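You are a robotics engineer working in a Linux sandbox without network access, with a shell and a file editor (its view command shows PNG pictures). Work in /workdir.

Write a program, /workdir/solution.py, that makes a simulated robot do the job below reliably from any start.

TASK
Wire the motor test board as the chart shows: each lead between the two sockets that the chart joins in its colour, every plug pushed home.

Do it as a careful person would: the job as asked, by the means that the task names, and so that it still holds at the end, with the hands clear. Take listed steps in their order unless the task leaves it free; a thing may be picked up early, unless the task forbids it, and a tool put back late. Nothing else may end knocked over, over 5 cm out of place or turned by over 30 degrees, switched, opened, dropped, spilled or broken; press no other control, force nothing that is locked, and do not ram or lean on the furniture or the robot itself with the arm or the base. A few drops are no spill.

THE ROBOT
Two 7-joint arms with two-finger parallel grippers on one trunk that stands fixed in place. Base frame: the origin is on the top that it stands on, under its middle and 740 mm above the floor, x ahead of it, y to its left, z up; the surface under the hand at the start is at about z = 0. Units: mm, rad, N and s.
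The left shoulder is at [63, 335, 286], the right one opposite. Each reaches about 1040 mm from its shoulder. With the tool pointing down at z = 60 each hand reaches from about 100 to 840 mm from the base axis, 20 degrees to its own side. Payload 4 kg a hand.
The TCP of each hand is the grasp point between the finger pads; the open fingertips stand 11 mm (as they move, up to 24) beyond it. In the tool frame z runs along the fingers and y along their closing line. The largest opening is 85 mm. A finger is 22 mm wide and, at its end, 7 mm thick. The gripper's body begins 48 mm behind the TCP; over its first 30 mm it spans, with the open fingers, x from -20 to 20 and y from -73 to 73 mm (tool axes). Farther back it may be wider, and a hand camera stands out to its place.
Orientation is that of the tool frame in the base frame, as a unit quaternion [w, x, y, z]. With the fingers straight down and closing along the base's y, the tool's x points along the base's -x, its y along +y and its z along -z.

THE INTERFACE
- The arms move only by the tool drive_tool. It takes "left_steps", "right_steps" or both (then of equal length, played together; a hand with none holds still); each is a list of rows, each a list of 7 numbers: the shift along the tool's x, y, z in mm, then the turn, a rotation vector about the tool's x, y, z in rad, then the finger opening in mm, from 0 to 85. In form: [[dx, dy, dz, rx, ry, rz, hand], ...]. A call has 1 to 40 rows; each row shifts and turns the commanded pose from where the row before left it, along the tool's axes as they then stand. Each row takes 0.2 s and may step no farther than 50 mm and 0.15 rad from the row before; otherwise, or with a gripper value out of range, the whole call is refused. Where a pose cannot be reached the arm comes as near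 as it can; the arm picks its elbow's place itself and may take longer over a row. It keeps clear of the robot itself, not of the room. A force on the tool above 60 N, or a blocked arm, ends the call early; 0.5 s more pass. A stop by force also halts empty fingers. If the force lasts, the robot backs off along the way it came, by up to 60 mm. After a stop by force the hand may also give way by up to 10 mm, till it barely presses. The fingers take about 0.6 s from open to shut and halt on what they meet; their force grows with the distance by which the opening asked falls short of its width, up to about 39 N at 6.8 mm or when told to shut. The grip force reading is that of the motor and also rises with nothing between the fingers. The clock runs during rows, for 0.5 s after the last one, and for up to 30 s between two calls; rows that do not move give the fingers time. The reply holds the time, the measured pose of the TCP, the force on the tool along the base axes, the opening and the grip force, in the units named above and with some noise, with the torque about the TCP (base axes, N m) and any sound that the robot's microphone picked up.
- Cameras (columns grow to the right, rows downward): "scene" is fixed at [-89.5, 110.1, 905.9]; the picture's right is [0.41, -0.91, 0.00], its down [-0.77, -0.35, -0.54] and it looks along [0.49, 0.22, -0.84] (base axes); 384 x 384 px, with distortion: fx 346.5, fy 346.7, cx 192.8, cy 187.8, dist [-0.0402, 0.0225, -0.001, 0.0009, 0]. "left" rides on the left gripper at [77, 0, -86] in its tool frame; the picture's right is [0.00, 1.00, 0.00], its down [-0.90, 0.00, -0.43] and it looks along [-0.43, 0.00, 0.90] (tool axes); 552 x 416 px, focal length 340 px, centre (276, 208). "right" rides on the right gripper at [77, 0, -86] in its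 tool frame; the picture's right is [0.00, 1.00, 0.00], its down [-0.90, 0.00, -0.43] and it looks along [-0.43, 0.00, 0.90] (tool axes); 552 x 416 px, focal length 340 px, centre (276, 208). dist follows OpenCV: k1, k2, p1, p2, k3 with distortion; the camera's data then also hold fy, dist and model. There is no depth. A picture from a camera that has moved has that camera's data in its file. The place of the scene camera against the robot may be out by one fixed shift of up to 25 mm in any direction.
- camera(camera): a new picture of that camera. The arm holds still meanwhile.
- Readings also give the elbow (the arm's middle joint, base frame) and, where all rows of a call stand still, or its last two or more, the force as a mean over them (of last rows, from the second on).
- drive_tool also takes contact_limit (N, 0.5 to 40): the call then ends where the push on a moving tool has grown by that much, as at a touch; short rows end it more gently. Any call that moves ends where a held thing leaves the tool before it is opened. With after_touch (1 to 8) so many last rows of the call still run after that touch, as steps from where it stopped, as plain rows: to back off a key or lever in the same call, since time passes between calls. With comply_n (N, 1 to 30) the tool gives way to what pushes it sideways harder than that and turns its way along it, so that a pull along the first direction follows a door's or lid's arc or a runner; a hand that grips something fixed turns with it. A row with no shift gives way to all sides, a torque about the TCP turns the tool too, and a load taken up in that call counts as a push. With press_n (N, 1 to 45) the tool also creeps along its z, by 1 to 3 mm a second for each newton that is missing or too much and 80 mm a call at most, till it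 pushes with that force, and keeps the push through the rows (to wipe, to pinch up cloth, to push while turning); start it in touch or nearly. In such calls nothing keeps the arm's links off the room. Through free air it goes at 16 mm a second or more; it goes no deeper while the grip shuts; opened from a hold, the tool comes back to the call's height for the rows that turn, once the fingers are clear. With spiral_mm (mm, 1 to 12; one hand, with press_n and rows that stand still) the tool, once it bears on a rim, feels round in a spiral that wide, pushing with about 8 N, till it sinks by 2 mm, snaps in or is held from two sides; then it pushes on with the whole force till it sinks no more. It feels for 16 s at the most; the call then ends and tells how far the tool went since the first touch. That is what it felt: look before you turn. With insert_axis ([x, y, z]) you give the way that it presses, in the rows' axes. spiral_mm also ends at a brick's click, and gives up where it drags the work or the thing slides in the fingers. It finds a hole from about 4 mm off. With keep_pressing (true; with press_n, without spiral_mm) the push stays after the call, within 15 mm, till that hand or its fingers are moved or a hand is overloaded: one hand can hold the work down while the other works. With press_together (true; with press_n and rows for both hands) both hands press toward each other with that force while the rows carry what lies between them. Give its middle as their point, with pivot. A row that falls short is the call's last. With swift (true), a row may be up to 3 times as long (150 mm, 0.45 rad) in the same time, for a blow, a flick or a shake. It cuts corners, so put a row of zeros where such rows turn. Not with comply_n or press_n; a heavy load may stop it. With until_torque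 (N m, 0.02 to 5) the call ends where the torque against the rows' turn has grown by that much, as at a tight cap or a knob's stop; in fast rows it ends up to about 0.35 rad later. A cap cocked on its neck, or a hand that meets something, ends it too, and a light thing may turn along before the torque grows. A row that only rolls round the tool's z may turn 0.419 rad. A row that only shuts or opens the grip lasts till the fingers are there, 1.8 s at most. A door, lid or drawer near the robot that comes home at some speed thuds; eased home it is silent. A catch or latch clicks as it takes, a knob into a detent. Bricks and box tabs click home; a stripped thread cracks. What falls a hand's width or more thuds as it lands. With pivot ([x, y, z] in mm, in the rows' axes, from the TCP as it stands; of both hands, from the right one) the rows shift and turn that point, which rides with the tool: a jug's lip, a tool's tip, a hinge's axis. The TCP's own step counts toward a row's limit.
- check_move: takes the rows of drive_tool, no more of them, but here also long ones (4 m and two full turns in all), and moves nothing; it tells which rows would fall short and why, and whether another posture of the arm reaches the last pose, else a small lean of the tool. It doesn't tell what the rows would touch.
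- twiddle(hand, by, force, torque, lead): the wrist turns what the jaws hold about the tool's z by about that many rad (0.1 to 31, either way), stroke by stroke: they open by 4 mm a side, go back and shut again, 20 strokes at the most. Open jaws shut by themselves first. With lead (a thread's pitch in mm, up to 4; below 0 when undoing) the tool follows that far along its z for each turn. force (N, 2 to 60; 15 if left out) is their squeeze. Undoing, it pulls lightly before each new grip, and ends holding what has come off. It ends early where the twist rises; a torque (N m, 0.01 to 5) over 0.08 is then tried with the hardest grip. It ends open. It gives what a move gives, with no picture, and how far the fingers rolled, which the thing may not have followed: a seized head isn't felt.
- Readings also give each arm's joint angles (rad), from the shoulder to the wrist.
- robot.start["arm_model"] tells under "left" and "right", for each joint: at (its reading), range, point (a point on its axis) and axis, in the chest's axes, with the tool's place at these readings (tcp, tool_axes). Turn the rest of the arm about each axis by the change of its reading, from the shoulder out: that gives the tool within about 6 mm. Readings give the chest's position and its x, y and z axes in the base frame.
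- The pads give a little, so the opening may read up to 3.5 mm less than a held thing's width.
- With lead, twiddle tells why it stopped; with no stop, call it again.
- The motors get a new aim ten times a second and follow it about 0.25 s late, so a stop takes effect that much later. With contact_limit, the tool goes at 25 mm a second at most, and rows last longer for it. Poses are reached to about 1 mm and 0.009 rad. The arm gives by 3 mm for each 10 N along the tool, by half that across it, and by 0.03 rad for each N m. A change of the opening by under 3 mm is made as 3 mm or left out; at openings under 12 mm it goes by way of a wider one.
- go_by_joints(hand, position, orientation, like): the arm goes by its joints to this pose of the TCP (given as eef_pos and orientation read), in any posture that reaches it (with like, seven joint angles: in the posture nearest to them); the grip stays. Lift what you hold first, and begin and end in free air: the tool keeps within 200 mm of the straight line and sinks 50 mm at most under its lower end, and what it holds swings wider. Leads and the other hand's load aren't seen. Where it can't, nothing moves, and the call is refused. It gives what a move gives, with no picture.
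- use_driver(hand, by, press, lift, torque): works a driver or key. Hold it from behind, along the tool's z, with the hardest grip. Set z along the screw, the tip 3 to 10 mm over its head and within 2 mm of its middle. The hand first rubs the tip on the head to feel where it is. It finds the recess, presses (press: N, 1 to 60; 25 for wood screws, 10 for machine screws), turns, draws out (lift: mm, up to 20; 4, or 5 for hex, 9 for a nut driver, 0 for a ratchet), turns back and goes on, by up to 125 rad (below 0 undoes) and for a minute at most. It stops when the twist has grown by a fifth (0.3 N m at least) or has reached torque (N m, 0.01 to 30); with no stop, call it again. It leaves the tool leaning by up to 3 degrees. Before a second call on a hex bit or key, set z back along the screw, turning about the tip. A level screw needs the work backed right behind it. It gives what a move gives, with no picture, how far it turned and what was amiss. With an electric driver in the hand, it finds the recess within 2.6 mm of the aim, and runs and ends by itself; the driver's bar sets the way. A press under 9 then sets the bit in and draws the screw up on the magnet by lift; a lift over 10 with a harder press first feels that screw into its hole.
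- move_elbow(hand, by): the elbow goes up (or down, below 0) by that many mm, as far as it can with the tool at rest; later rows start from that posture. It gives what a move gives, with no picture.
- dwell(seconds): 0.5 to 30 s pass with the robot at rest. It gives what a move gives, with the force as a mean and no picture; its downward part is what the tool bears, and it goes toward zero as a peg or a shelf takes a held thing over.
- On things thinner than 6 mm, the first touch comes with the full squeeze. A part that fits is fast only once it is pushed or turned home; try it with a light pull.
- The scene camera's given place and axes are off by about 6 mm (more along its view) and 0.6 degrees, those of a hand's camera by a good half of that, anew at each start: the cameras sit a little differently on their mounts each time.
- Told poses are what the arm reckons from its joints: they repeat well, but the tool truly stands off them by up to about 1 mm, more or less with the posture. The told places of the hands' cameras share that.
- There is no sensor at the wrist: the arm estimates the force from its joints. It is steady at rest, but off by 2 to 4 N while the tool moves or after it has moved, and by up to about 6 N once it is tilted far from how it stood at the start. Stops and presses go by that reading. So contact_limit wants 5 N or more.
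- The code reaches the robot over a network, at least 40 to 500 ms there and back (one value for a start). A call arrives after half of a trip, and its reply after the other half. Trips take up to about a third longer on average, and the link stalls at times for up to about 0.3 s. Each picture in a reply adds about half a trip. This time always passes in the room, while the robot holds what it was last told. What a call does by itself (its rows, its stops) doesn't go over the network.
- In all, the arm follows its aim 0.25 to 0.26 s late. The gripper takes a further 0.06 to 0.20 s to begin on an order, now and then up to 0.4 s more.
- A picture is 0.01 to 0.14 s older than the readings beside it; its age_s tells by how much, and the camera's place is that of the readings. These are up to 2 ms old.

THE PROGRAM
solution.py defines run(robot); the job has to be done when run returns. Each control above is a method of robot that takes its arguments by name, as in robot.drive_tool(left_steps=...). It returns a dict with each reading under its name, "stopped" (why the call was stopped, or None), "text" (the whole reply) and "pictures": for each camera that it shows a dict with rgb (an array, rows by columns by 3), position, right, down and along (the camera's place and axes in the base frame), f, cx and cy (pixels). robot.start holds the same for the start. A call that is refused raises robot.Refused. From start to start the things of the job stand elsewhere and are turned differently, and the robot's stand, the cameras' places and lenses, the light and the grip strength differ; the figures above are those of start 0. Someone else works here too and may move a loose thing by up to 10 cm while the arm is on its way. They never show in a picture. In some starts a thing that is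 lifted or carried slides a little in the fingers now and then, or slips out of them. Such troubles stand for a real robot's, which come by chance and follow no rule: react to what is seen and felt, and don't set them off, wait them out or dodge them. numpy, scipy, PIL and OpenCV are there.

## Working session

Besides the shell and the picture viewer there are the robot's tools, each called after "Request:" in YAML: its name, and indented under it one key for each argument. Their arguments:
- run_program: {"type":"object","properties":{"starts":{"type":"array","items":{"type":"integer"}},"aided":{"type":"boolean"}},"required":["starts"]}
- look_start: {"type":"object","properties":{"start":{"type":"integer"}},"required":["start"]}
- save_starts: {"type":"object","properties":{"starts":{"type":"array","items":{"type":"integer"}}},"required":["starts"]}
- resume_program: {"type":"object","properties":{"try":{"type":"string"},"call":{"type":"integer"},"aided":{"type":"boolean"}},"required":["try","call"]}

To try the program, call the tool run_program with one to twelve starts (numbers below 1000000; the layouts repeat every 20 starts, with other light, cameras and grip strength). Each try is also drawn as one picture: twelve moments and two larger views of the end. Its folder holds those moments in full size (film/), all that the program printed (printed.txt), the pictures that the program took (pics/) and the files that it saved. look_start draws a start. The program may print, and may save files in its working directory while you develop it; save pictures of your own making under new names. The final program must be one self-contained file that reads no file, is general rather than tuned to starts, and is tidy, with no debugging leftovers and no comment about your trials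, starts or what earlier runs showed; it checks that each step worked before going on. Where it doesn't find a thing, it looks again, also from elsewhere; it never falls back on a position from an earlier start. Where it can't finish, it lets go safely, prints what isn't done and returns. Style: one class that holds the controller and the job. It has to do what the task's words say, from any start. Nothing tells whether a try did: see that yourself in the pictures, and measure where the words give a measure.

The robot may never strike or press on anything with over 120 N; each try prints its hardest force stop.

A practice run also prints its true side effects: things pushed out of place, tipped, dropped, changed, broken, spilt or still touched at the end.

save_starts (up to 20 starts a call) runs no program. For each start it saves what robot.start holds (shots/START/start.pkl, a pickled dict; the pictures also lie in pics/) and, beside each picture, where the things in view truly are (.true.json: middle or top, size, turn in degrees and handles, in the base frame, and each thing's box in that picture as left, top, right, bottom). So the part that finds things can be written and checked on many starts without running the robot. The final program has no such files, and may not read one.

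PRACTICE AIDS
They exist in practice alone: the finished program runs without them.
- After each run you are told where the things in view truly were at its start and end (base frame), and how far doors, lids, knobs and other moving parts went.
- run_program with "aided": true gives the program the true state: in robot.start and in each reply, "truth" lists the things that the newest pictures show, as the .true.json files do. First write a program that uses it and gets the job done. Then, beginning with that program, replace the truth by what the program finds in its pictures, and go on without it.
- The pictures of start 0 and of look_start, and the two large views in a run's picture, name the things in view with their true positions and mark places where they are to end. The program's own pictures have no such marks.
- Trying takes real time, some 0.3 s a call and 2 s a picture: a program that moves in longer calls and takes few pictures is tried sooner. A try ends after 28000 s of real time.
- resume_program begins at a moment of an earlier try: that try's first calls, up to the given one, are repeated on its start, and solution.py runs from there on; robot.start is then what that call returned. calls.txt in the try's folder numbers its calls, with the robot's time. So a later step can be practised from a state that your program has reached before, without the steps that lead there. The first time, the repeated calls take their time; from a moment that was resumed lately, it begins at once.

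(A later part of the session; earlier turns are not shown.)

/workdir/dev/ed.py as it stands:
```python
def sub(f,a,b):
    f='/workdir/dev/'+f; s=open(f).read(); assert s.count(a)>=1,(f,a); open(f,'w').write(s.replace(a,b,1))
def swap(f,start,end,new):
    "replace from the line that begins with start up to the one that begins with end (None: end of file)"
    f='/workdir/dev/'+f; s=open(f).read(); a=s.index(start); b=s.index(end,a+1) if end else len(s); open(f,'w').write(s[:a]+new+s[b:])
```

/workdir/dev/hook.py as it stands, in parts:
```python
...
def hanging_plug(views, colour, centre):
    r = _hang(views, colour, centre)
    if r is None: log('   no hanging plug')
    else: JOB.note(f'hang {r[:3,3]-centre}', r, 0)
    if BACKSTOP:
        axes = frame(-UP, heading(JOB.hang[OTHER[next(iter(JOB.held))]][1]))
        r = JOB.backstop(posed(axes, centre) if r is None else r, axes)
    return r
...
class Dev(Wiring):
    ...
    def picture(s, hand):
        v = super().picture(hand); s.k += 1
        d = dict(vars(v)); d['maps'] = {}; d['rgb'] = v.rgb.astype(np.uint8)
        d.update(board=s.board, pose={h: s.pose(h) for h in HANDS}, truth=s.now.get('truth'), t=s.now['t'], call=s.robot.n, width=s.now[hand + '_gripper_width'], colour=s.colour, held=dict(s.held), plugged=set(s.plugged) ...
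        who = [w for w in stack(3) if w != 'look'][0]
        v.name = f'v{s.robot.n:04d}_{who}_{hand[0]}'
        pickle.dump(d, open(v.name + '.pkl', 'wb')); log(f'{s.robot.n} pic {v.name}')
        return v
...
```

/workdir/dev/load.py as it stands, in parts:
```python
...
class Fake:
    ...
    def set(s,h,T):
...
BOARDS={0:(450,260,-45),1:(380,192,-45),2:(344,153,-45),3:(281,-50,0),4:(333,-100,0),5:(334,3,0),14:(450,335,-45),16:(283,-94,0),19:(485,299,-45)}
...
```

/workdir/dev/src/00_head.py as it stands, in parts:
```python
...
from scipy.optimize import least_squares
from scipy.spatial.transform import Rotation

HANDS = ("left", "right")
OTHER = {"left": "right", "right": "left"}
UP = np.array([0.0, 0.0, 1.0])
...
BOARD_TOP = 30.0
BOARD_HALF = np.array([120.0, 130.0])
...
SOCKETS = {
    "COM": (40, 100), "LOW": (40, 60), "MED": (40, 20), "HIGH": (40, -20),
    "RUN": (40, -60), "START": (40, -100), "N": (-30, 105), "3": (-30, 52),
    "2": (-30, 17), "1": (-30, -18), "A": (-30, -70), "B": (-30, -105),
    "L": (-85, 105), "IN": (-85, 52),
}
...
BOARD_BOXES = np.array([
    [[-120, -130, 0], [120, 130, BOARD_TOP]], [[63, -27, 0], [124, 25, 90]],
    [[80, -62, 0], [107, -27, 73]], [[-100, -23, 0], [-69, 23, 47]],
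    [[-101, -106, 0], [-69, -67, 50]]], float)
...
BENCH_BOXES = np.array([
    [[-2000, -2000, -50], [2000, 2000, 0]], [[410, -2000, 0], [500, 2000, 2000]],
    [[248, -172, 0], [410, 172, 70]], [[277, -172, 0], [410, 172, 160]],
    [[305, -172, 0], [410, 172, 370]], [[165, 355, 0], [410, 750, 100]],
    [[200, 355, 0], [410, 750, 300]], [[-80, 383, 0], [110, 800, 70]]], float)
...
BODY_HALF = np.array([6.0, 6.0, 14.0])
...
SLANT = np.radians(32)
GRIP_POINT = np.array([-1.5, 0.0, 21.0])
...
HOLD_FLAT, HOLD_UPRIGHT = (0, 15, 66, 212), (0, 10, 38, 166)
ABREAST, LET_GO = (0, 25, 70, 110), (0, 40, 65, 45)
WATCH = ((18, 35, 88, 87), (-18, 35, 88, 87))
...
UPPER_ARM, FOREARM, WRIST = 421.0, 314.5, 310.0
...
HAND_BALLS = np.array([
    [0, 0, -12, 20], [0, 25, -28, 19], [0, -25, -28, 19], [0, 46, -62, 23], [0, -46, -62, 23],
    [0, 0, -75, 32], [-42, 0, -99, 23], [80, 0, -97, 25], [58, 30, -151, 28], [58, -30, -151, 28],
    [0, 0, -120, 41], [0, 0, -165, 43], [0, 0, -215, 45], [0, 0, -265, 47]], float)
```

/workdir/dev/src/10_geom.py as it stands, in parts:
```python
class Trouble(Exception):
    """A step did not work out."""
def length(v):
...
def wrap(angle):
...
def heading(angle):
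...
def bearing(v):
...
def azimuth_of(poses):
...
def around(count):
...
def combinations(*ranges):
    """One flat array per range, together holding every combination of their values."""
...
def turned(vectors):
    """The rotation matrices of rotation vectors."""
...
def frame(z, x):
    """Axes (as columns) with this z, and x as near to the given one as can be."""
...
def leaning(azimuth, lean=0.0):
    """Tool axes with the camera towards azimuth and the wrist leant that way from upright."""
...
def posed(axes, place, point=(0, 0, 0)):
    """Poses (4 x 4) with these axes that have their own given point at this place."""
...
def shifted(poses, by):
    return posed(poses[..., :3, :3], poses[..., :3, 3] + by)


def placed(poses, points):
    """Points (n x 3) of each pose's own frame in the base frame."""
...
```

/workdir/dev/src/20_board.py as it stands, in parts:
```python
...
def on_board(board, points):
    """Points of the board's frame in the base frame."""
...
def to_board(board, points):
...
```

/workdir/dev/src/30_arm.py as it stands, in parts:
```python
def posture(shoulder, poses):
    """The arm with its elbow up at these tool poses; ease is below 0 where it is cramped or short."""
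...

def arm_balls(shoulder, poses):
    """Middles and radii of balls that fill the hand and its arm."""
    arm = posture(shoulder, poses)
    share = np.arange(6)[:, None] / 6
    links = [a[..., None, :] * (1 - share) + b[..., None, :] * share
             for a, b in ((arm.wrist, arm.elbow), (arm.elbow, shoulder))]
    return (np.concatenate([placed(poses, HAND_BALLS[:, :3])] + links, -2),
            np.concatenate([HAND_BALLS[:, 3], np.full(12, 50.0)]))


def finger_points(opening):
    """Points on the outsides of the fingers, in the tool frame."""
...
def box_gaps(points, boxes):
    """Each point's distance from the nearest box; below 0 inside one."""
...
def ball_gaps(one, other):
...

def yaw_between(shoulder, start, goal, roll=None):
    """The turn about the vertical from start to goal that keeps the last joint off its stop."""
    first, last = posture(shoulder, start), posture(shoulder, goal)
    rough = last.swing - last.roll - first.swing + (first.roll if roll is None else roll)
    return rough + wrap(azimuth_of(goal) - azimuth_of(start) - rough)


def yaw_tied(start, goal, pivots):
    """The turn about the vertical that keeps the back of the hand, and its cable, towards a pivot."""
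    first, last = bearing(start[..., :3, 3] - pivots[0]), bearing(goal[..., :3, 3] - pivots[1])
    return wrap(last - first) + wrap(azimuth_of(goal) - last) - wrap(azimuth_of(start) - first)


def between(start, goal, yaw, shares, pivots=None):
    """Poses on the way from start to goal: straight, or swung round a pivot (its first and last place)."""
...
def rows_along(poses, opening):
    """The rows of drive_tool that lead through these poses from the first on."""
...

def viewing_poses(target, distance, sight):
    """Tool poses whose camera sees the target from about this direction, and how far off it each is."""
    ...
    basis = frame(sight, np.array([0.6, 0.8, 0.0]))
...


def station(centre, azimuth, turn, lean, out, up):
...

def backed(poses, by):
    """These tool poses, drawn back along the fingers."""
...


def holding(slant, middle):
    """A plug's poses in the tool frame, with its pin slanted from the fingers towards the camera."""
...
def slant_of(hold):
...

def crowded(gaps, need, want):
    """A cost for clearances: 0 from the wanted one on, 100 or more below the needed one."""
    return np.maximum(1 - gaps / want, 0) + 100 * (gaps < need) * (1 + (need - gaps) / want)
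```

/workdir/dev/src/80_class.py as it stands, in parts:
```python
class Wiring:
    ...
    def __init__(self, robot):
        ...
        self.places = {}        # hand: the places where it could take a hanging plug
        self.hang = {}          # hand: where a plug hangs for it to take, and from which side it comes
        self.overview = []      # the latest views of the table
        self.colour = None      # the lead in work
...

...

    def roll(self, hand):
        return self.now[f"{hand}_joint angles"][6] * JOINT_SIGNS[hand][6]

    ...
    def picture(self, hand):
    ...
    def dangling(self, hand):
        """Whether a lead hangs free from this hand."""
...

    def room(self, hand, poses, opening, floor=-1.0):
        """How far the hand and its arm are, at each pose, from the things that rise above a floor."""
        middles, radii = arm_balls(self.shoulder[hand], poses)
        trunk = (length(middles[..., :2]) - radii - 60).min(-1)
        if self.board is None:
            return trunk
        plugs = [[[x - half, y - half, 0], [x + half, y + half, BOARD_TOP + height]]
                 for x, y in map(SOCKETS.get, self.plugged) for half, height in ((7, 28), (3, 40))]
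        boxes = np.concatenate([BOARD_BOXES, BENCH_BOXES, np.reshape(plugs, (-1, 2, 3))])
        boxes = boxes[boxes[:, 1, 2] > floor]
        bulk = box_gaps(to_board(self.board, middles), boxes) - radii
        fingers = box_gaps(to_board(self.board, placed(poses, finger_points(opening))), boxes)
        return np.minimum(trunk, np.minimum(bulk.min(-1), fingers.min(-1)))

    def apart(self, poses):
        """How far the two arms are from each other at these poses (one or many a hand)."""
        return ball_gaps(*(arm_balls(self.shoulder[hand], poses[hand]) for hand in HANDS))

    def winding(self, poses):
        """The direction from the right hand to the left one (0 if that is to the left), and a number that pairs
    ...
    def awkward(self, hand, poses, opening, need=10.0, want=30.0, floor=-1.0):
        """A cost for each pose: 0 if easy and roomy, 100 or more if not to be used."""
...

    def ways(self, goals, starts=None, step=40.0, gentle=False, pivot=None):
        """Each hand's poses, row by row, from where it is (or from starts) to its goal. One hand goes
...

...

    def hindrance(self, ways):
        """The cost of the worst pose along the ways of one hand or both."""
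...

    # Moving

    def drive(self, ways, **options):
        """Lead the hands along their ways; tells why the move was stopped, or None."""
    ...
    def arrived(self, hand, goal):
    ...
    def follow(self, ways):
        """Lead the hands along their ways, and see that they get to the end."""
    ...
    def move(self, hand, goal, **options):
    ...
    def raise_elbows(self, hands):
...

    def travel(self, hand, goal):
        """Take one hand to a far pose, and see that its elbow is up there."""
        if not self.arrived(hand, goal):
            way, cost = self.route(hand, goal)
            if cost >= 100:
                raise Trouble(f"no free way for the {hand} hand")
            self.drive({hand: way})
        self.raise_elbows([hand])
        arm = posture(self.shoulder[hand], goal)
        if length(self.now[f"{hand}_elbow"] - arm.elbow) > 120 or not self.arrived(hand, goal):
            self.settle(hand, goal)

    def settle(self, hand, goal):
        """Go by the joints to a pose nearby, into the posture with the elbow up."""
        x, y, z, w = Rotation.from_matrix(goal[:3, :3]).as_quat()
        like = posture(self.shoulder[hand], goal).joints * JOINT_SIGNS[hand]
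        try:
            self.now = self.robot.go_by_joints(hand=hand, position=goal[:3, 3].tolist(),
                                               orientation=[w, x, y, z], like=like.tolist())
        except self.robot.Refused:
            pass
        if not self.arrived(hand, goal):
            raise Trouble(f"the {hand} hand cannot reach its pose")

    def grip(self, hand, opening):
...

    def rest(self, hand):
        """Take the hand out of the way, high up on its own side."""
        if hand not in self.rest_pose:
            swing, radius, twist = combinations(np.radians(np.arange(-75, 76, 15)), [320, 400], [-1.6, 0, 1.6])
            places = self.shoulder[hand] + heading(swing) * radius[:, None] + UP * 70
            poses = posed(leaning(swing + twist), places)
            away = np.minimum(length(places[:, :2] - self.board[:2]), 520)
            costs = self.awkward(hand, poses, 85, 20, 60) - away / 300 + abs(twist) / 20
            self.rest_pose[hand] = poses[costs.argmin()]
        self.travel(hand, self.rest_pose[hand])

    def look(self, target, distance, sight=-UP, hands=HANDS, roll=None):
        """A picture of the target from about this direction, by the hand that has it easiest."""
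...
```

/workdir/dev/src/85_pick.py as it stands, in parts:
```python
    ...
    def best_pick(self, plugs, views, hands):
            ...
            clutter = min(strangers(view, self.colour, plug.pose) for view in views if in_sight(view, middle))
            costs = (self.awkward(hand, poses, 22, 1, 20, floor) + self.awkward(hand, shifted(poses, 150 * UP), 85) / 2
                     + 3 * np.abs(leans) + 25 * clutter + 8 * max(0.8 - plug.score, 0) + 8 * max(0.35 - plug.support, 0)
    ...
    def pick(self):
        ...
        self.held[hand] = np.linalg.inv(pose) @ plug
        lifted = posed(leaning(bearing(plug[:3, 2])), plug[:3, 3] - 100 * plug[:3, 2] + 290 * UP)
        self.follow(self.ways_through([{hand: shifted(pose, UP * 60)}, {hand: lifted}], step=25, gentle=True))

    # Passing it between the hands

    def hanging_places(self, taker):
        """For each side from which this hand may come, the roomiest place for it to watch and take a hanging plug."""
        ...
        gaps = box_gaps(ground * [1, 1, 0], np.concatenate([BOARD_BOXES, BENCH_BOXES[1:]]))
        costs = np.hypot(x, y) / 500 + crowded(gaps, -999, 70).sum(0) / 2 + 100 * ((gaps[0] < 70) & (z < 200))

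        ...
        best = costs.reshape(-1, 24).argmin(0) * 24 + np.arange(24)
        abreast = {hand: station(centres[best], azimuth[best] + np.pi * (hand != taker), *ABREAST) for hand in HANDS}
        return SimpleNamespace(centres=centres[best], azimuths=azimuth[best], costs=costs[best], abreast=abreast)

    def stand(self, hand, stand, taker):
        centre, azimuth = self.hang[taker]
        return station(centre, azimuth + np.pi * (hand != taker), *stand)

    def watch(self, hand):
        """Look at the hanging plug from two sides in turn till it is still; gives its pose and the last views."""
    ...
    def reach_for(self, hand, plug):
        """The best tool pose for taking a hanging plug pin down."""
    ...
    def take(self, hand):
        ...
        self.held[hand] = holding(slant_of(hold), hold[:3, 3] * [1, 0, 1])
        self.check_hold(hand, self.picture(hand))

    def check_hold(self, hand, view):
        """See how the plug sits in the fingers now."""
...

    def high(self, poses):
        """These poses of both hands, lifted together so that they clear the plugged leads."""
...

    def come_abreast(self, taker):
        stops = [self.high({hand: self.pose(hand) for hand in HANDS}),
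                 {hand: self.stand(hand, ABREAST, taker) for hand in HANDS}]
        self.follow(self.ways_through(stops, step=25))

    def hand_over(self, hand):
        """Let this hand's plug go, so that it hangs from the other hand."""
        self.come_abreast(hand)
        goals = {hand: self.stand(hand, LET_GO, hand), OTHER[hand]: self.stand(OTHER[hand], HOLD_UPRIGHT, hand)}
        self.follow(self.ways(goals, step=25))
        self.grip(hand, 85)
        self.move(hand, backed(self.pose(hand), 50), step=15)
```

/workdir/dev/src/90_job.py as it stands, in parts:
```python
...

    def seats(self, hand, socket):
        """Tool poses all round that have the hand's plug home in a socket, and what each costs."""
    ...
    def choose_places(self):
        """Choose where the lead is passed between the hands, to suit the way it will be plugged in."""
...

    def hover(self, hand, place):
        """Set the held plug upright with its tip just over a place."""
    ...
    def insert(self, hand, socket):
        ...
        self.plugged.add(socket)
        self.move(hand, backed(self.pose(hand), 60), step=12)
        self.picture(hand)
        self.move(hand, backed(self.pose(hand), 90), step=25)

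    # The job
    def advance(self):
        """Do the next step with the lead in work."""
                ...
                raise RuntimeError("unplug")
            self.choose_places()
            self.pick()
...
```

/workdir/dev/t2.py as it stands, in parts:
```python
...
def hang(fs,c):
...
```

View /workdir/runs/012_start3/film.png

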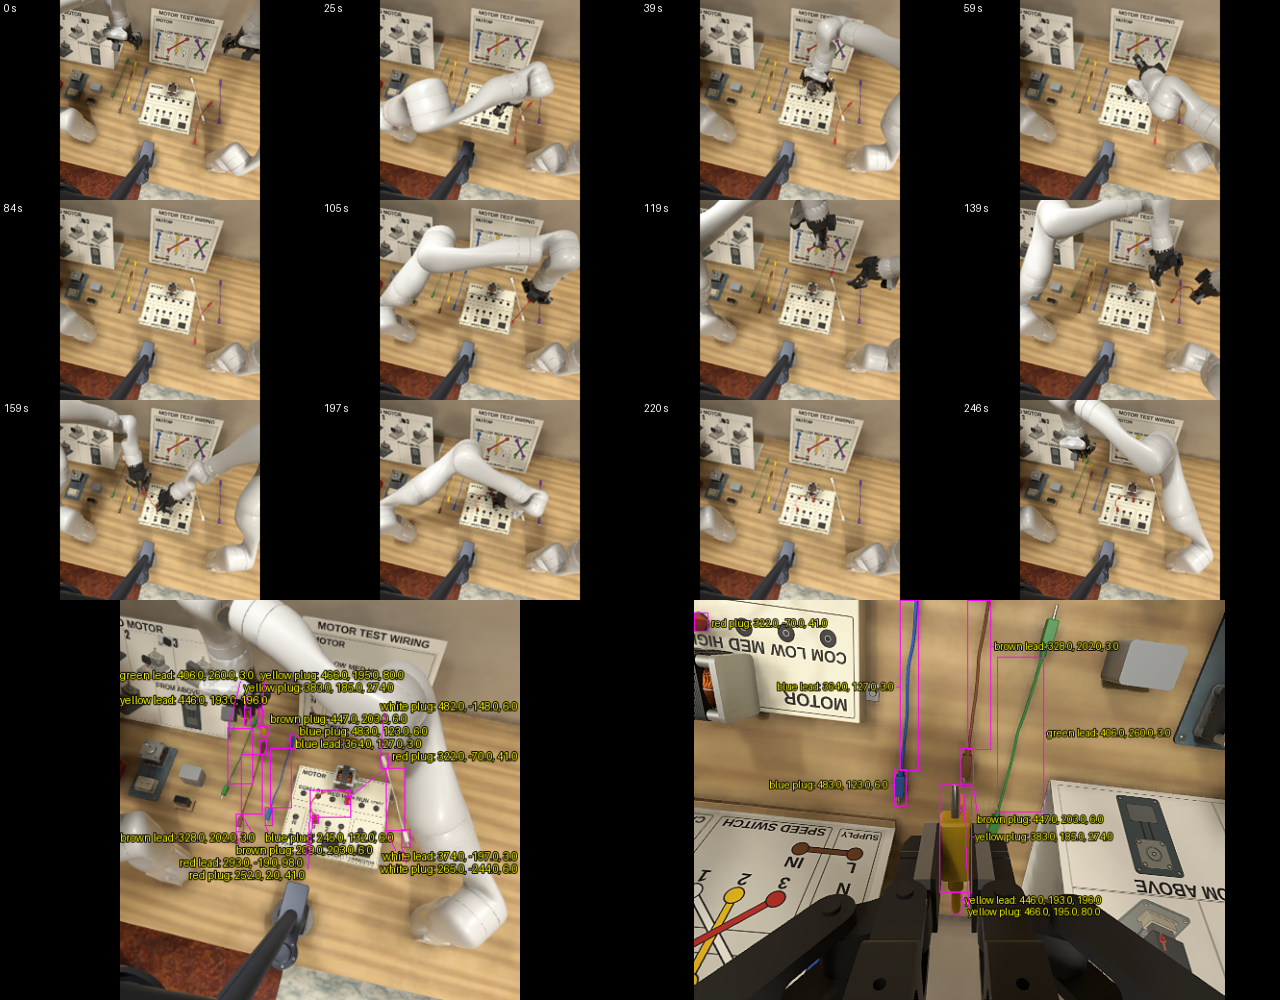

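```bash
cd /workdir/dev; cp -r src /workdir/dev/src_v1; python - <<'E'
from ed import *
sub('src/00_head.py',"from scipy.spatial.transform import Rotation","from scipy.sparse.csgraph import dijkstra\nfrom scipy.spatial.transform import Rotation")
sub('src/30_arm.py',"def arm_balls(",'''def tool_poses(shoulder, joints):
    """The tool poses of an arm whose joints (a row for each pose) stand as posture gives them."""
    upper = Rotation.from_euler("ZY", joints[:, :2] * [-1, 1]).as_matrix()
    fore = upper @ turned(np.outer(joints[:, 3], [0, 1, 0]))
    tool = fore @ Rotation.from_euler("ZYZ", joints[:, 4:] + [0, 0, np.pi]).as_matrix()
    return posed(tool, shoulder + UPPER_ARM * upper[..., 2] + FOREARM * fore[..., 2] + WRIST * tool[..., 2])


def arm_balls(''')
sub('src/30_arm.py',"def viewing_poses(",'''def paced(path, step, gentle=False):
    """Each hand's poses of path(shares of the way), as close together as rows have to be."""
    count = 1
    while True:
        shares = np.linspace(0, 1, count + 1)
        ways = path((1 - np.cos(np.pi * shares)) / 2 if gentle else shares)
        rows = np.concatenate([rows_along(way, 0) for way in ways.values()])
        excess = max(length(rows[:, :3]).max() / step, length(rows[:, 3:6]).max() / 0.145)
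        if excess <= 1:
            return ways
        count = max(count + 1, int(count * excess))


def joined(legs):
    """The hands' ways along these legs, one after the other."""
    return {hand: np.concatenate([legs[0][hand][:1]] + [leg[hand][1:] for leg in legs]) for hand in legs[0]}


def stacked(*groups):
    """One row of poses for each hand, from groups that hold one pose or several a hand."""
    return {hand: np.concatenate([np.reshape(group[hand], (-1, 4, 4)) for group in groups]) for hand in groups[0]}


def chosen(poses, which):
    return {hand: own[which] for hand, own in poses.items()}


def raised(poses, by):
    return {hand: shifted(own, np.multiply.outer(by, UP)) for hand, own in poses.items()}


def viewing_poses(''')
sub('src/10_geom.py',"    return posed(poses[..., :3, :3], poses[..., :3, 3] + by)","    return posed(poses[..., :3, :3], poses[..., :3, 3] + np.asarray(by))")
swap('src/80_class.py',"    def room(","    def apart(",'''    def room(self, hand, poses, opening, floor=-1.0):
        """How far the hand and its arm are, at each pose, from the things that rise above a floor."""
        middles, radii = arm_balls(self.shoulder[hand], poses)
        robot = (length(middles[..., :2]) - radii - 60).min(-1)
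        for shoulder in self.shoulder.values():
            beside = middles[..., :len(HAND_BALLS), :] - shoulder
            beside[..., 2] = np.maximum(beside[..., 2], 0)
            robot = np.minimum(robot, (length(beside) - HAND_BALLS[:, 3] - 65).min(-1))
        if self.board is None:
            return robot
        plugs = [[[x - half, y - half, 0], [x + half, y + half, BOARD_TOP + height]]
                 for x, y in map(SOCKETS.get, self.plugged) for half, height in ((7, 28), (3, 40))]
        boxes = np.concatenate([BOARD_BOXES, BENCH_BOXES, np.reshape(plugs, (-1, 2, 3))])
        boxes = boxes[boxes[:, 1, 2] > floor]
        bulk = box_gaps(to_board(self.board, middles), boxes) - radii
        fingers = box_gaps(to_board(self.board, placed(poses, finger_points(opening))), boxes)
        return np.minimum(robot, np.minimum(bulk.min(-1), fingers.min(-1)))

''')
swap('src/80_class.py',"    def ways(","    # Moving",'''    def hindrance(self, poses):
        """A cost for passing through each of these poses of one hand or both."""
        both = {hand: poses.get(hand, self.pose(hand)) for hand in HANDS}
        costs = crowded(self.apart(both), 4, 30)
        for hand, own in poses.items():
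            costs = costs + self.awkward(hand, own, self.opening[hand] if len(poses) == 1 else 12, 2, 30)
            if self.board is not None:
                lowest = lead_under(own)[..., -1, :] if self.dangling(hand) else own[..., :3, 3] - 40 * UP
                leads = [[[*-BOARD_HALF, 0], [*BOARD_HALF, 140 if self.plugged else 90]]]
                gaps = box_gaps(to_board(self.board, lowest), np.concatenate([leads, BENCH_BOXES]))
                costs += 2 * crowded(gaps, -np.inf, 30)
        for hand in filter(self.dangling, HANDS):
            lead = lead_under(both[hand]), np.full(6, 20)
            costs += 3 * crowded(ball_gaps(lead, arm_balls(self.shoulder[OTHER[hand]], both[OTHER[hand]])), -np.inf, 20)
        return costs

    def ways(self, goals, starts=None, step=40.0, gentle=False, pivot=None):
        """Each hand's poses, row by row, from where it is (or from starts) to its goal. One hand goes
        straight or round a pivot; two swing round their middle, so that a lead between them stays slack."""
        starts = starts or self.poses(goals)
        if len(goals) == 2:
            pivots = [np.mean([end[h][:3, 3] for h in HANDS], 0) for end in (starts, goals)]
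            yaws = {h: yaw_tied(starts[h], goals[h], pivots) for h in goals}
        elif pivot is None:
            pivots, yaws = None, {h: wrap(azimuth_of(goals[h]) - azimuth_of(starts[h])) for h in goals}
        else:
            pivots, yaws = [pivot] * 2, {h: yaw_between(self.shoulder[h], starts[h], goals[h]) for h in goals}
        return paced(lambda shares: {h: between(starts[h], goals[h], yaws[h], shares, pivots) for h in goals}, step, gentle)

    def ways_through(self, stops, **options):
        """The hands' ways through these stops (each a pose for every hand)."""
        return joined([self.ways(goals, starts, **options) for starts, goals in zip(stops, stops[1:])])

    def route(self, stops, leg):
        """The best ways from the first of these stops to the second by any of the others, with leg(i, j)
        as the ways from one to another; None if there are none. Legs are tried as they seem of use."""
        spans = []
        for hand, poses in stops.items():
            places, rolls = poses[:, :3, 3], posture(self.shoulder[hand], poses).roll
            spans += [length(places[:, None] - places) / 40, np.abs(rolls[:, None] - rolls) / 0.145]
        own = np.minimum(self.hindrance(stops), 6)
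        costs = 3 + np.max(spans, 0) * (1 + np.minimum(own[:, None], own))
        legs, best, least = {}, None, 1e4
        for _ in range(150):
            totals, before = dijkstra(costs, indices=0, return_predecessors=True)
            if totals[1] > 0.8 * least:
                break
            chain = [1]
            while chain[0]:
                chain.insert(0, before[chain[0]])
            pairs = list(zip(chain, chain[1:]))
            for pair in set(pairs) - set(legs):
                legs[pair] = leg(*pair)
                met = self.hindrance(legs[pair])
                met[np.logical_and.accumulate((met >= 100) & (met < met[0] + 10))] = 6
                costs[pair] = 3 + np.sum(1 + 2 * met[1:]) + 1e4 * (met.max() >= 100)
            if sum(costs[pair] for pair in pairs) < least:
                best, least = pairs, sum(costs[pair] for pair in pairs)
        return best and joined([legs[pair] for pair in best])

    def route_alone(self, hand, goal):
        """The best way for one hand to a far pose, over or round whatever is between."""
        shoulder, ends = self.shoulder[hand], np.array([self.pose(hand), goal])
        swing, radius, height, roll = combinations(np.radians(np.arange(-100, 101, 20)), [330, 430, 530], [250, 350, 450],
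                                                   np.linspace(*posture(shoulder, ends).roll, 2))
        upright = posed(leaning(azimuth_of(ends)), ends[:, :3, 3])
        vias = np.concatenate([backed(ends, 50), backed(ends, 110)]
                              + [shifted(poses, UP * by) for poses in (ends, upright) for by in (40, 100, 180, 260)]
                              + [posed(leaning(swing - roll), shoulder * [1, 1, 0] + heading(swing) * radius[:, None] + np.outer(height, UP))])
        stops = np.concatenate([ends, vias[self.hindrance({hand: vias}) < 100]])
        joints = posture(shoulder, stops).joints
        joints[0, 6] = self.roll(hand) + wrap(joints[0, 6] - self.roll(hand))
        return self.route({hand: stops}, lambda i, j: paced(
            lambda shares: {hand: tool_poses(shoulder, joints[i] + np.outer(shares, joints[j] - joints[i]))},
            40, self.dangling(hand)))

    def route_together(self, starts, goals):
        """The best ways for both hands to far poses, with a lead between them."""
        x, y, z, azimuth = combinations(np.arange(-160, 161, 80), np.arange(-320, 321, 80), [130, 210], around(18))
        vias = abreast(on_board(self.board, np.column_stack([x, y, z])), azimuth)
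        vias = stacked(*(raised(end, [50, 110, 170]) for end in (starts, goals)), vias)
        vias = chosen(vias, self.winding(vias)[1] == self.winding(starts)[1])
        stops = stacked(starts, goals, chosen(vias, self.hindrance(vias) < 100))
        return self.route(stops, lambda i, j: self.ways(chosen(stops, j), chosen(stops, i), step=30))

''')
sub('src/30_arm.py',"def backed(",'''def abreast(centre, azimuth):
    """Both hands' poses across a place, with the left one towards azimuth."""
    return {hand: station(centre, azimuth + np.pi * (hand == "right"), *ABREAST) for hand in HANDS}


def lead_under(poses):
    """Points along a lead that hangs from a hand at these poses."""
    return (poses[..., :3, 3] - 55 * poses[..., :3, 0])[..., None, :] - np.outer(np.linspace(40, 235, 6), UP)


def backed(''')
swap('src/30_arm.py',"def yaw_between(","def yaw_tied(",'''def yaw_between(shoulder, start, goal):
    """The turn about the vertical from start to goal that keeps the last joint off its stop."""
    first, last = posture(shoulder, start), posture(shoulder, goal)
    rough = last.swing - last.roll - first.swing + first.roll
    return rough + wrap(azimuth_of(goal) - azimuth_of(start) - rough)


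''')
swap('src/30_arm.py',"def crowded(",None,'''def crowded(gaps, need, want):
    """A cost for clearances: 0 from the wanted one on, 100 or more below the needed one."""
    return np.maximum(1 - gaps / want, 0) + 100 * ((gaps < need) + np.maximum(need - gaps, 0) / want)
''')
sub('src/80_class.py',"    def roll(self, hand):",'''    def poses(self, hands=HANDS):
        return {hand: self.pose(hand) for hand in hands}

    def roll(self, hand):''')
swap('src/80_class.py',"    def travel(","    def settle(",'''    def travel(self, hand, goal):
        """Take one hand to a far pose, and see that its elbow is up there."""
        if not self.arrived(hand, goal):
            ways = self.route_alone(hand, goal)
            if not ways:
                raise Trouble(f"no free way for the {hand} hand")
            if stopped := self.drive(ways):
                raise Trouble(f"a move was stopped: {stopped}")
        self.raise_elbows([hand])
        arm = posture(self.shoulder[hand], goal)
        if length(self.now[f"{hand}_elbow"] - arm.elbow) > 120 or not self.arrived(hand, goal):
            self.settle(hand, goal)

    def carry(self, goals):
        """Take both hands, with the lead between them, to far poses."""
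        if not all(self.arrived(hand, goal) for hand, goal in goals.items()):
            ways = self.route_together(self.poses(), goals)
            if not ways:
                raise Trouble(f"no free way for the {self.colour} lead")
            self.follow(ways)

''')
swap('src/80_class.py',"    def rest(","    def look(",'''    def rest(self, hand):
        """Take the hand out of the way, high up on its own side."""
        if hand not in self.rest_pose:
            swing, radius, twist = combinations(np.radians(np.arange(-90, 91, 15)), [340, 400], [-1.6, 0, 1.6])
            places = self.shoulder[hand] + heading(swing) * radius[:, None] + UP * 70
            poses = posed(leaning(swing + twist), places)
            away = np.minimum(length(places[:, :2] - self.board[:2]), 700)
            costs = self.awkward(hand, poses, 85, 20, 60) - away / 300 + abs(twist) / 20
            self.rest_pose[hand] = poses[costs.argmin()]
        self.travel(hand, self.rest_pose[hand])

''')
sub('src/80_class.py',"        self.overview = []      #","        self.plan = None        # the hand and socket that come first, and both hands' poses there\n        self.overview = []      #")
sub('src/85_pick.py',"self.ways_through([{hand: shifted(pose, UP * 60)}, {hand: lifted}], step=25, gentle=True)","self.ways_through([self.poses([hand]), {hand: shifted(pose, UP * 60)}, {hand: lifted}], step=25, gentle=True)")
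sub('src/85_pick.py','''        abreast = {hand: station(centres[best], azimuth[best] + np.pi * (hand != taker), *ABREAST) for hand in HANDS}
        return SimpleNamespace(centres=centres[best], azimuths=azimuth[best], costs=costs[best], abreast=abreast)''','''        return SimpleNamespace(centres=centres[best], azimuths=azimuth[best], costs=costs[best],
                               abreast=abreast(centres[best], azimuth[best] + np.pi * (taker == "right")))''')
sub('src/85_pick.py',"crowded(gaps, -999, 70)","crowded(gaps, -np.inf, 70)")
swap('src/85_pick.py',"    def high(",None,'''    def come_abreast(self, taker):
        """Bring both hands level, about the place where this one takes its plug."""
        goals = {hand: self.stand(hand, ABREAST, taker) for hand in HANDS}
        if length(self.pose(taker)[:3, 3] - goals[taker][:3, 3]) < 150 and self.pose(taker)[2, 3] < self.pose(OTHER[taker])[2, 3] - 80:
            self.follow(self.ways(goals, step=25))
        self.carry(goals)

    def hand_over(self, hand):
        """Let this hand's plug go, so that it hangs from the other hand."""
        self.come_abreast(hand)
        goals = {hand: self.stand(hand, LET_GO, hand), OTHER[hand]: self.stand(OTHER[hand], HOLD_UPRIGHT, hand)}
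        self.follow(self.ways(goals, step=25))
        self.grip(hand, 85)
        self.move(hand, backed(self.pose(hand), 50), step=15)
''')
swap('src/85_pick.py',"    def come_abreast(","    def hand_over(","")
sub('src/85_pick.py',"        self.come_abreast(hand)\n","        self.carry(self.stands(ABREAST, hand))\n")
sub('src/85_pick.py',"    def watch(",'''    def stands(self, stand, taker):
        return {hand: self.stand(hand, stand, taker) for hand in HANDS}

    def watch(''')
sub('src/85_pick.py',"        self.check_hold(hand, self.picture(hand))\n","        self.check_hold(hand, self.picture(hand))\n        self.follow(self.ways(self.stands(ABREAST, hand), step=25))\n")
swap('src/90_job.py',"    def seats(","    def hover(",'''    def seats(self, hand, socket, azimuths=around(36)):
        """Tool poses that have the hand's plug home in a socket, and what each costs."""
        plugs = posed(frame(-UP, heading(azimuths)), self.socket(socket) + UP * BODY_HALF[2])
        poses = plugs @ np.linalg.inv(self.held.get(hand, holding(SLANT, GRIP_POINT)))
        return poses, sum(self.awkward(hand, backed(poses, by), 19, 1, 14, BOARD_TOP) for by in (0, 70))

    def waiting_poses(self, seat):
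        """Poses behind or beside a hand at its seat, for the hand with the lead's other plug; and their costs."""
        aside, slope, turn, lean = combinations(np.radians(np.arange(-90, 91, 30)), np.radians([25, 40, 55]),
                                                np.radians(np.arange(-90, 91, 30)), np.radians([15, 32]))
        way = azimuth_of(seat) + np.pi + aside
        places = placed(seat, GRIP_POINT[None]) + 130 * (heading(way) * np.cos(slope)[:, None] + np.outer(np.sin(slope), UP))
        return posed(leaning(way + turn, lean), places, GRIP_POINT), (aside ** 2 + turn ** 2) / 3 + abs(slope - 0.7)

    def turning(self, hand, starts, seats, first):
        """What it costs to bring a lead's second plug round the first one, from starts to seats."""
        yaws = yaw_between(self.shoulder[hand], starts, seats)
        before, after = (bearing(poses[..., :3, 3] - self.socket(first)) for poses in (starts, seats))
        facing = wrap(azimuth_of(starts) - before) + yaws - wrap(after - before)
        return facing ** 2 / 4 + np.abs(yaws) / 3 + 100 * (np.abs(facing) > 3.7)

    def second_way(self, hand, start, socket, first):
        """The cost of the best way for a lead's second plug round the first one to its socket, and that way."""
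        anchor = self.socket(first)
        rise = np.sqrt(140 ** 2 - length(self.socket(socket) - anchor) ** 2)
        seats, costs = self.seats(hand, socket)
        costs += self.turning(hand, start, seats, first)
        best = 50, None
        for index in np.argsort(costs):
            for share in (1, 0.7):
                if costs[index] < best[0] - 0.5:
                    stops = [start, shifted(seats[index], UP * rise * share), shifted(seats[index], UP * 22)]
                    ways = self.ways_through([{hand: stop} for stop in stops], step=15, pivot=anchor)
                    cost = costs[index] + self.awkward(hand, ways[hand], 12, 2, 14, BOARD_TOP).max() / 2 + 1 - share
                    best = min(best, (cost, ways), key=lambda option: option[0])
        return best

    def beginnings(self):
        """The ways to begin plugging in: cost, hand, its socket and the other's, and both hands' poses."""
        sockets = self.chart[self.colour]
        for hand, (first, second) in itertools.product(HANDS, (sockets, sockets[::-1])):
            other = OTHER[hand]
            seats, seat_costs = self.seats(hand, first)
            goals, goal_costs = self.seats(other, second)
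            for seat, seat_cost in zip(seats[seat_costs < 100], seat_costs[seat_costs < 100]):
                waits, costs = self.waiting_poses(seat)
                costs += (seat_cost + length(waits[:, :3, 3] - self.socket(second)) / 150
                          + (goal_costs + self.turning(other, waits[:, None], goals, first)).min(1))
                likely = np.argsort(costs)[:120]
                waits = waits[likely]
                costs = costs[likely] + self.awkward(other, waits, 12) + crowded(
                    np.minimum(*(self.apart({hand: backed(seat, by), other: waits}) for by in (0, 70))), 10, 40)
                for index in np.argsort(costs)[:4]:
                    yield costs[index], hand, first, second, {hand: seat, other: waits[index]}

    def make_plan(self):
        """Choose how the lead is plugged in and, to suit that, where it is passed between the hands."""
        windings = {hand: self.winding(places.abreast) for hand, places in self.places.items()}
        plans = []
        for cost, hand, first, second, poses in self.beginnings():
            direction, number = self.winding(poses)
            plan = SimpleNamespace(cost=cost, hand=hand, first=first, second=second, poses=poses, hang={})
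            for taker, (directions, numbers) in windings.items():
                places = self.places[taker]
                costs = places.costs / 2 + np.abs(directions - direction) / 3 + 100 * (numbers != number)
                plan.cost += costs.min()
                plan.hang[taker] = places.centres[costs.argmin()], places.azimuths[costs.argmin()]
            plans.append(plan)
        for self.plan in sorted((plan for plan in plans if plan.cost < 100), key=lambda plan: plan.cost):
            plan, other = self.plan, OTHER[self.plan.hand]
            stops = [self.stands(ABREAST, hand) for hand in HANDS] + [raised(plan.poses, 60)]
            self.plugged.add(plan.first)
            free = self.second_way(other, plan.poses[other], plan.second, plan.first)[1]
            self.plugged.remove(plan.first)
            if free and all(self.route_together(*ends) for ends in itertools.combinations(stops, 2)):
                return
        raise Trouble(f"no way to bring the {self.colour} lead to its sockets")

    def plug_first(self):
        hand, socket, poses = self.plan.hand, self.plan.first, self.plan.poses
        turns = np.radians(np.arange(-20, 21, 5))
        seats, costs = self.seats(hand, socket, azimuth_of(poses[hand]) + turns)
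        costs += 3 * np.abs(turns) + crowded(self.apart({**poses, hand: seats}), 5, 40)
        self.carry(raised(poses, 60))
        self.follow(self.ways({**poses, hand: shifted(seats[costs.argmin()], 22 * UP)}, step=12))
        self.insert(hand, socket)

    def plug_second(self, hand, socket, first):
        self.rest(OTHER[hand])
        _, ways = self.second_way(hand, self.pose(hand), socket, first)
        if not ways:
            raise Trouble(f"no way to bring the {self.colour} plug to {socket}")
        self.follow(ways)
        self.insert(hand, socket)

''')
sub('src/90_job.py','''        self.move(hand, backed(self.pose(hand), 60), step=12)
        self.picture(hand)
        self.move(hand, backed(self.pose(hand), 90), step=25)
''','''        self.withdraw(hand)

    def withdraw(self, hand):
        """Draw the fingers straight back from among the leads, as far as the arm has it easy."""
        way = backed(self.pose(hand), np.arange(0, 151, 15)[:, None])
        easy = (posture(self.shoulder[hand], way).ease > 0.08) & (self.apart({**self.poses(), hand: way}) > 10)
        easy[:5] = True
        self.follow({hand: way[np.logical_and.accumulate(easy)]})
''')
sub('src/90_job.py',"self.choose_places()","self.make_plan()")
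import re
for f in ('src/85_pick.py','src/80_class.py','hook.py'):
    s=open(f).read()
    s=s.replace("        self.hang = {}          # hand: where a plug hangs for it to take, and from which side it comes\n","").replace("self.hang[","self.plan.hang[").replace("JOB.hang[","JOB.plan.hang[").replace("hang=s.hang","plan=s.plan")
    open(f,'w').write(s)
sub('src/80_class.py',"# the hand and socket that come first, and both hands' poses there","# how the lead in work is passed between the hands and plugged in")
E
cat > t_plan.py <<'E'
from load import *
CH=dict(blue=['COM','N'],white=['LOW','1'],yellow=['MED','2'],red=['HIGH','3'],purple=['RUN','B'],green=['START','A'],brown=['L','IN'])
class F2(Fake):
    def move_elbow(s,**k): return s.now
    def go_by_joints(s,hand,position,orientation,like):
        s.job.o+=' JOINTS'; w,x,y,z=orientation; s.set(hand,posed(Rotation.from_quat([x,y,z,w]).as_matrix(),np.array(position))); return s.now
rng=np.random.default_rng(0)
class J(Wiring):
    def width(s,h): return 12
    def insert(s,hand,socket):
        T=s.pose(hand); s.o+=f" {hand[0]}:{socket} az{np.degrees(wrap(bearing(T[:3,0])-s.board[2])):.0f}"
        s.move(hand,shifted(T,-22*UP)); s.grip(hand,19); s.plugged.add(socket); s.withdraw(hand)
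    def route(s,stops,leg):
        t=time.time(); n=[0]
        def l(i,j): n[0]+=1; return leg(i,j)
        r=super().route(stops,l); s.rt+=time.time()-t
        if r is None: s.o+=' NONE'
        return r
    def pick(s):
        while True:
            p=on_board(s.board,[rng.uniform(-200,250),rng.choice([-1,1])*rng.uniform(140,330),6]); pin=heading(s.board[2]+rng.choice([0,np.pi])+rng.uniform(-.6,.6))
            hand=HANDS[rng.integers(2)]; hold=holding(np.pi/2,np.array([0,0,23.])); pose=posed(frame(pin,UP),p)@np.linalg.inv(hold)
            if s.awkward(hand,pose,22,1,20,0)+s.awkward(hand,shifted(pose,150*UP),85)<100: break
        s.rest(OTHER[hand]); s.opening[hand]=85.; s.travel(hand,shifted(pose,150*UP)); s.travel(hand,shifted(pose,45*UP)); s.robot.set(hand,pose); s.now=s.robot.now; s.opening[hand]=0; s.held[hand]=hold
        s.lift(hand,pose@hold)
    def take(s,hand):
        holder=OTHER[hand]; s.opening[hand]=85.; s.travel(holder,s.stand(holder,HOLD_FLAT if slant_of(s.held[holder])>1 else HOLD_UPRIGHT,hand))
        for w in WATCH: s.travel(hand,s.stand(hand,w,hand))
        s.move(hand,s.reach_for(hand,posed(frame(-UP,heading(s.plan.hang[hand][1])),s.plan.hang[hand][0]))); s.opening[hand]=0; s.held[hand]=holding(SLANT,GRIP_POINT)
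        s.follow(s.ways(s.stands(ABREAST,hand),step=25))
if __name__=='__main__':
  for n in map(int,sys.argv[1:]):
    r=F2(n); j=J(r); r.job=j; j.board=np.array(BOARDS[n],float)*[1,1,np.pi/180]; j.chart=CH
    t=time.time(); j.places={h:j.hanging_places(h) for h in HANDS}; print(f'{n}: {time.time()-t:.0f}s')
    for c in 'red yellow purple white green blue brown'.split():
        j.colour=c; j.o=c; j.held={}; j.rt=0; t=time.time(); r.rows=0; r.worst=9; r.gap=999
        try:
            while not j.plugged>=set(CH[c]): j.advance()
        except Trouble as e:
            import traceback; j.o+=' TROUBLE '+str(e)[:40]+' '+'<'.join(f.name for f in traceback.extract_tb(e.__traceback__)[:1:-1]); j.plugged|=set(CH[c])
            j.now=r.now=dict(r.start)
        print(f'  {j.o} c{j.plan.cost:.1f} rows{r.rows} ease{r.worst:.2f} {time.time()-t:.0f}s/{j.rt:.0f}',flush=True)
E
python - <<'E'
from ed import *
sub('src/85_pick.py','''        lifted = posed(''','''        self.lift(hand, plug)

    def lift(self, hand, plug):
        """Lift a plug, and the lead after it, till the lead hangs."""
        pose = self.pose(hand)
        lifted = posed(''')
E
timeout 550 python t_plan.py 3
```

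```text
3: 9s
  red r:3 az-60 l:HIGH az-120 c4.9 rows314 ease0.10 5s/3
  yellow l:MED az160 r:2 az-50 c6.6 rows297 ease0.07 8s/5
  purple l:B az70 r:RUN az-70 c4.5 rows283 ease-0.02 11s/9
  white JOINTS r:1 az-40 l:LOW az70 c2.5 rows307 ease-0.09 16s/12
  green l:A az70 r:START az-50 c2.9 rows340 ease0.06 16s/13
  blue r:N az-70 l:COM az50 c3.1 rows273 ease0.18 16s/11
  brown r:IN az-30 l:L az10 c3.9 rows313 ease0.09 19s/14
```

```bash
cd /workdir/dev; export OMP_NUM_THREADS=1 OPENBLAS_NUM_THREADS=1; python t_plan.py 19 2 4 16 > /tmp/a.txt & python t_plan.py 0 1 5 14 > /tmp/b.txt; wait; cat /tmp/a.txt /tmp/b.txt
```

```text
19: 9s
  red r:3 az-65 l:HIGH az165 c4.5 rows252 ease0.20 5s/2
  yellow JOINTS r:2 az-55 l:MED az125 c3.9 rows235 ease-0.38 10s/8
  purple r:B az-35 l:RUN az-95 c4.1 rows291 ease0.26 9s/5
  white r:1 az-45 l:LOW az105 c2.4 rows277 ease0.16 13s/9
  green l:A az105 r:START az-35 c2.2 rows201 ease0.04 13s/9
  blue r:N az-65 l:COM az105 c4.6 rows278 ease0.06 17s/11
  brown r:IN az-55 l:L az125 c2.6 rows275 ease0.15 18s/11
2: 9s
  red r:HIGH az-125 l:3 az115 c4.1 rows345 ease0.09 6s/3
  yellow NONE TROUBLE no free way for the left hand travel<pick c4.9 rows0 ease9.00 7s/5
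  purple r:B az-15 l:RUN az-95 c4.4 rows240 ease0.11 8s/5
  white NONE TROUBLE no free way for the left hand travel<pick c2.9 rows0 ease9.00 9s/7
  green l:A az85 r:START az-35 c2.8 rows271 ease0.18 13s/9
  blue l:N az135 r:COM az-15 c2.7 rows279 ease0.24 14s/9
  brown r:IN az-25 l:L az125 c2.5 rows253 ease0.25 16s/10
4: 9s
  red l:HIGH az-180 r:3 az90 c5.2 rows345 ease0.01 8s/5
  yellow r:MED az160 l:2 az20 c5.6 rows280 ease0.05 8s/6
  purple JOINTS l:B az70 r:RUN az-80 c3.7 rows332 ease-0.36 14s/11
  white r:1 az-50 l:LOW az70 c2.3 rows294 ease0.19 12s/8
  green l:A az70 r:START az-50 c2.6 rows281 ease0.20 14s/10
  blue r:N az-70 l:COM az50 c2.8 rows301 ease0.18 19s/13
  brown r:IN az-30 l:L az50 c3.8 rows333 ease-0.01 22s/15
16: 8s
  red r:3 az-60 l:HIGH az-130 c5.6 rows328 ease0.08 5s/3
  yellow NONE NONE NONE NONE NONE NONE NONE NONE NONE NONE NONE NONE NONE NONE NONE NONE TROUBLE no free way for the left hand travel<take c55.0 rows144 ease0.05 29s/24
  purple l:B az70 r:RUN az-70 c4.8 rows349 ease-0.04 13s/11
  white r:1 az-40 l:LOW az70 c2.6 rows264 ease0.18 13s/10
  green l:A az70 r:START az-50 c3.0 rows312 ease0.05 13s/10
  blue l:N az50 r:COM az40 c2.9 rows348 ease0.02 18s/12
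  brown r:IN az-30 l:L az10 c4.0 rows311 ease0.16 19s/14
0: 9s
  red r:HIGH az-135 l:3 az105 c4.5 rows280 ease0.11 4s/2
  yellow JOINTS r:2 az-45 l:MED az125 c4.0 rows248 ease-0.26 10s/8
  purple r:B az-25 l:RUN az-95 c4.2 rows303 ease0.26 9s/6
  white r:1 az-35 l:LOW az85 c2.4 rows277 ease0.12 13s/9
  green l:A az105 r:START az-35 c2.2 rows204 ease0.16 12s/8
  blue NONE TROUBLE no free way for the left hand travel<pick c3.6 rows16 ease0.48 12s/8
  brown r:IN az-45 l:L az105 c2.5 rows261 ease0.26 17s/11
1: 9s
  red r:HIGH az-125 l:3 az115 c5.2 rows382 ease0.01 7s/4
  yellow NONE TROUBLE no free way for the left hand travel<pick c4.5 rows0 ease9.00 7s/6
  purple r:B az-25 l:RUN az-95 c4.3 rows244 ease0.21 8s/4
  white r:1 az-35 l:LOW az85 c2.7 rows297 ease0.14 13s/10
  green l:A az95 r:START az-35 c2.5 rows243 ease0.11 12s/8
  blue NONE TROUBLE no free way for the left hand travel<pick c2.8 rows16 ease0.44 11s/7
  brown r:IN az-25 l:L az125 c2.4 rows262 ease0.06 16s/10
5: 10s
  red l:HIGH az-170 r:3 az100 c4.4 rows333 ease0.09 9s/6
  yellow l:MED az-180 r:2 az-70 c4.8 rows335 ease0.09 11s/8
  purple l:B az70 r:RUN az-80 c3.7 rows273 ease0.08 11s/8
  white JOINTS r:1 az-70 l:LOW az80 c1.8 rows303 ease-0.12 16s/13
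  green l:A az80 r:START az-40 c2.3 rows300 ease0.18 14s/10
  blue r:N az-70 l:COM az50 c2.7 rows285 ease0.18 16s/10
  brown l:L az20 r:IN az-60 c3.4 rows327 ease0.15 22s/16
14: 8s
  red r:3 az-60 l:HIGH az165 c5.0 rows258 ease0.07 5s/3
  yellow r:2 az-55 l:MED az125 c4.0 rows337 ease0.12 10s/8
  purple r:B az-25 l:RUN az-85 c4.4 rows317 ease0.08 10s/7
  white r:1 az-45 l:LOW az95 c2.4 rows265 ease0.13 11s/7
  green l:A az105 r:START az-35 c2.2 rows241 ease0.02 11s/7
  blue r:N az-65 l:COM az105 c4.8 rows302 ease0.02 14s/9
  brown r:IN az-55 l:L az125 c2.8 rows283 ease0.12 16s/10
```

```bash
cd /workdir/dev; export OMP_NUM_THREADS=1 OPENBLAS_NUM_THREADS=1; python - <<'E'
from ed import *
sub('src/00_head.py',"[[-2000, -2000, -50], [2000, 2000, 0]]","[[-2000, -2000, -999], [2000, 2000, 0]]")
sub('src/90_job.py',"costs = places.costs / 2 + np.abs(directions - direction) / 3 + 100 * (numbers != number)","costs = places.costs / 2 + np.abs(directions - direction) / 3 + 100 * (numbers != number)")
sub('src/90_job.py',"if plan.cost < 100), key","if plan.cost < 50), key")
swap('src/85_pick.py',"    def lift(","    # Passing it",'''    def lift(self, hand, plug):
        """Lift a plug, if possible towards its lead's middle, till the lead hangs."""
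        options = []
        for back, height in itertools.product((100, 50, 0, -50), (290, 260)):
            top = posed(leaning(bearing(plug[:3, 2])), plug[:3, 3] - back * plug[:3, 2] + height * UP)
            stops = self.pose(hand), shifted(self.pose(hand), 60 * UP), top
            ways = self.ways_through([{hand: stop} for stop in stops], step=25, gentle=True)
            options.append((self.awkward(hand, ways[hand][6:], 12).max() - (back + height) / 100, ways))
        self.follow(min(options, key=lambda option: option[0])[1])

''')
sub('src/85_pick.py',"self.awkward(hand, shifted(poses, 150 * UP), 85) / 2","sum(self.awkward(hand, shifted(poses, by * UP), 85) for by in (150, 260))")
sub('t_plan.py',"+s.awkward(hand,shifted(pose,150*UP),85)<100","+s.awkward(hand,shifted(pose,150*UP),85)+s.awkward(hand,shifted(pose,260*UP),85)<100")
sub('t_plan.py',"if r is None: s.o+=' NONE'","""if r is None:
            s.o+=f' NONE{n[0]}'
            if os.environ.get('WHY'):
                print('stops',len(next(iter(stops.values()))),'hind',s.hindrance(chosen(stops,[0,1])),'legs',n[0])
                for h in stops:
                    P=stops[h][:2]; a=posture(s.shoulder[h],P); print('  ',h,P[:,:3,3].ravel(),'az',np.degrees(azimuth_of(P)),'roll',a.roll,'ease',a.ease,'room',s.room(h,P,s.opening[h]))""")
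sub('t_plan.py',"    for c in 'red yellow purple white green blue brown'.split():","    for c in 'red yellow purple white green blue brown'.split()[:int(os.environ.get('N',7))]:")
E
WHY=1 N=2 python t_plan.py 16 > /tmp/a.txt & WHY=1 N=6 python t_plan.py 2 1 > /tmp/b.txt; wait; head -30 /tmp/a.txt; cat /tmp/b.txt
```

```text
16: 8s
  red r:3 az-60 l:HIGH az-130 c5.6 rows309 ease0.10 4s/2
  yellow TROUBLE no way to bring the yellow lead to its s make_plan c5.6 rows0 ease9.00 1s/0
2: 8s
  red r:HIGH az-125 l:3 az115 c4.1 rows300 ease0.12 3s/1
  yellow r:2 az-35 l:MED az115 c4.9 rows229 ease0.16 7s/5
stops 155 hind [  1.45 283.86] legs 299
   left [ 417.85  225.2   188.22  303.14 -171.58  179.  ] az [ 70.  -73.6] roll [-0.8   0.16] ease [0.57 0.42] room [95.64 51.54]
  purple NONE299 TROUBLE no free way for the left hand travel<pick c4.4 rows0 ease9.00 6s/4
  white r:1 az-25 l:LOW az65 c2.9 rows273 ease0.07 9s/7
  green l:A az85 r:START az-35 c2.8 rows308 ease0.18 15s/12
stops 151 hind [  0.   309.92] legs 299
   left [ 61.87 735.09 355.7  334.04 -97.47 179.  ] az [ 90.   -24.24] roll [ 0.   -0.59] ease [0.45 0.57] room [245.04  35.12]
  blue NONE299 TROUBLE no free way for the left hand travel<pick c2.7 rows18 ease0.29 9s/6
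1: 7s
  red r:HIGH az-125 l:3 az115 c5.2 rows306 ease0.01 4s/2
  yellow r:2 az-35 l:MED az115 c4.5 rows290 ease0.14 8s/6
  purple r:B az-25 l:RUN az-95 c4.3 rows250 ease0.11 7s/4
stops 159 hind [  0.46 107.23] legs 299
   left [295.47  62.22 188.22 402.29 -30.95 179.  ] az [-140.    -73.97] roll [0.82 0.47] ease [0.51 0.6 ] room [41.47 37.2 ]
  white NONE299 TROUBLE no free way for the left hand travel<pick c2.7 rows0 ease9.00 8s/6
  green l:A az95 r:START az-35 c2.5 rows265 ease0.06 11s/7
  blue l:N az135 r:COM az-15 c2.8 rows274 ease0.17 12s/8
```

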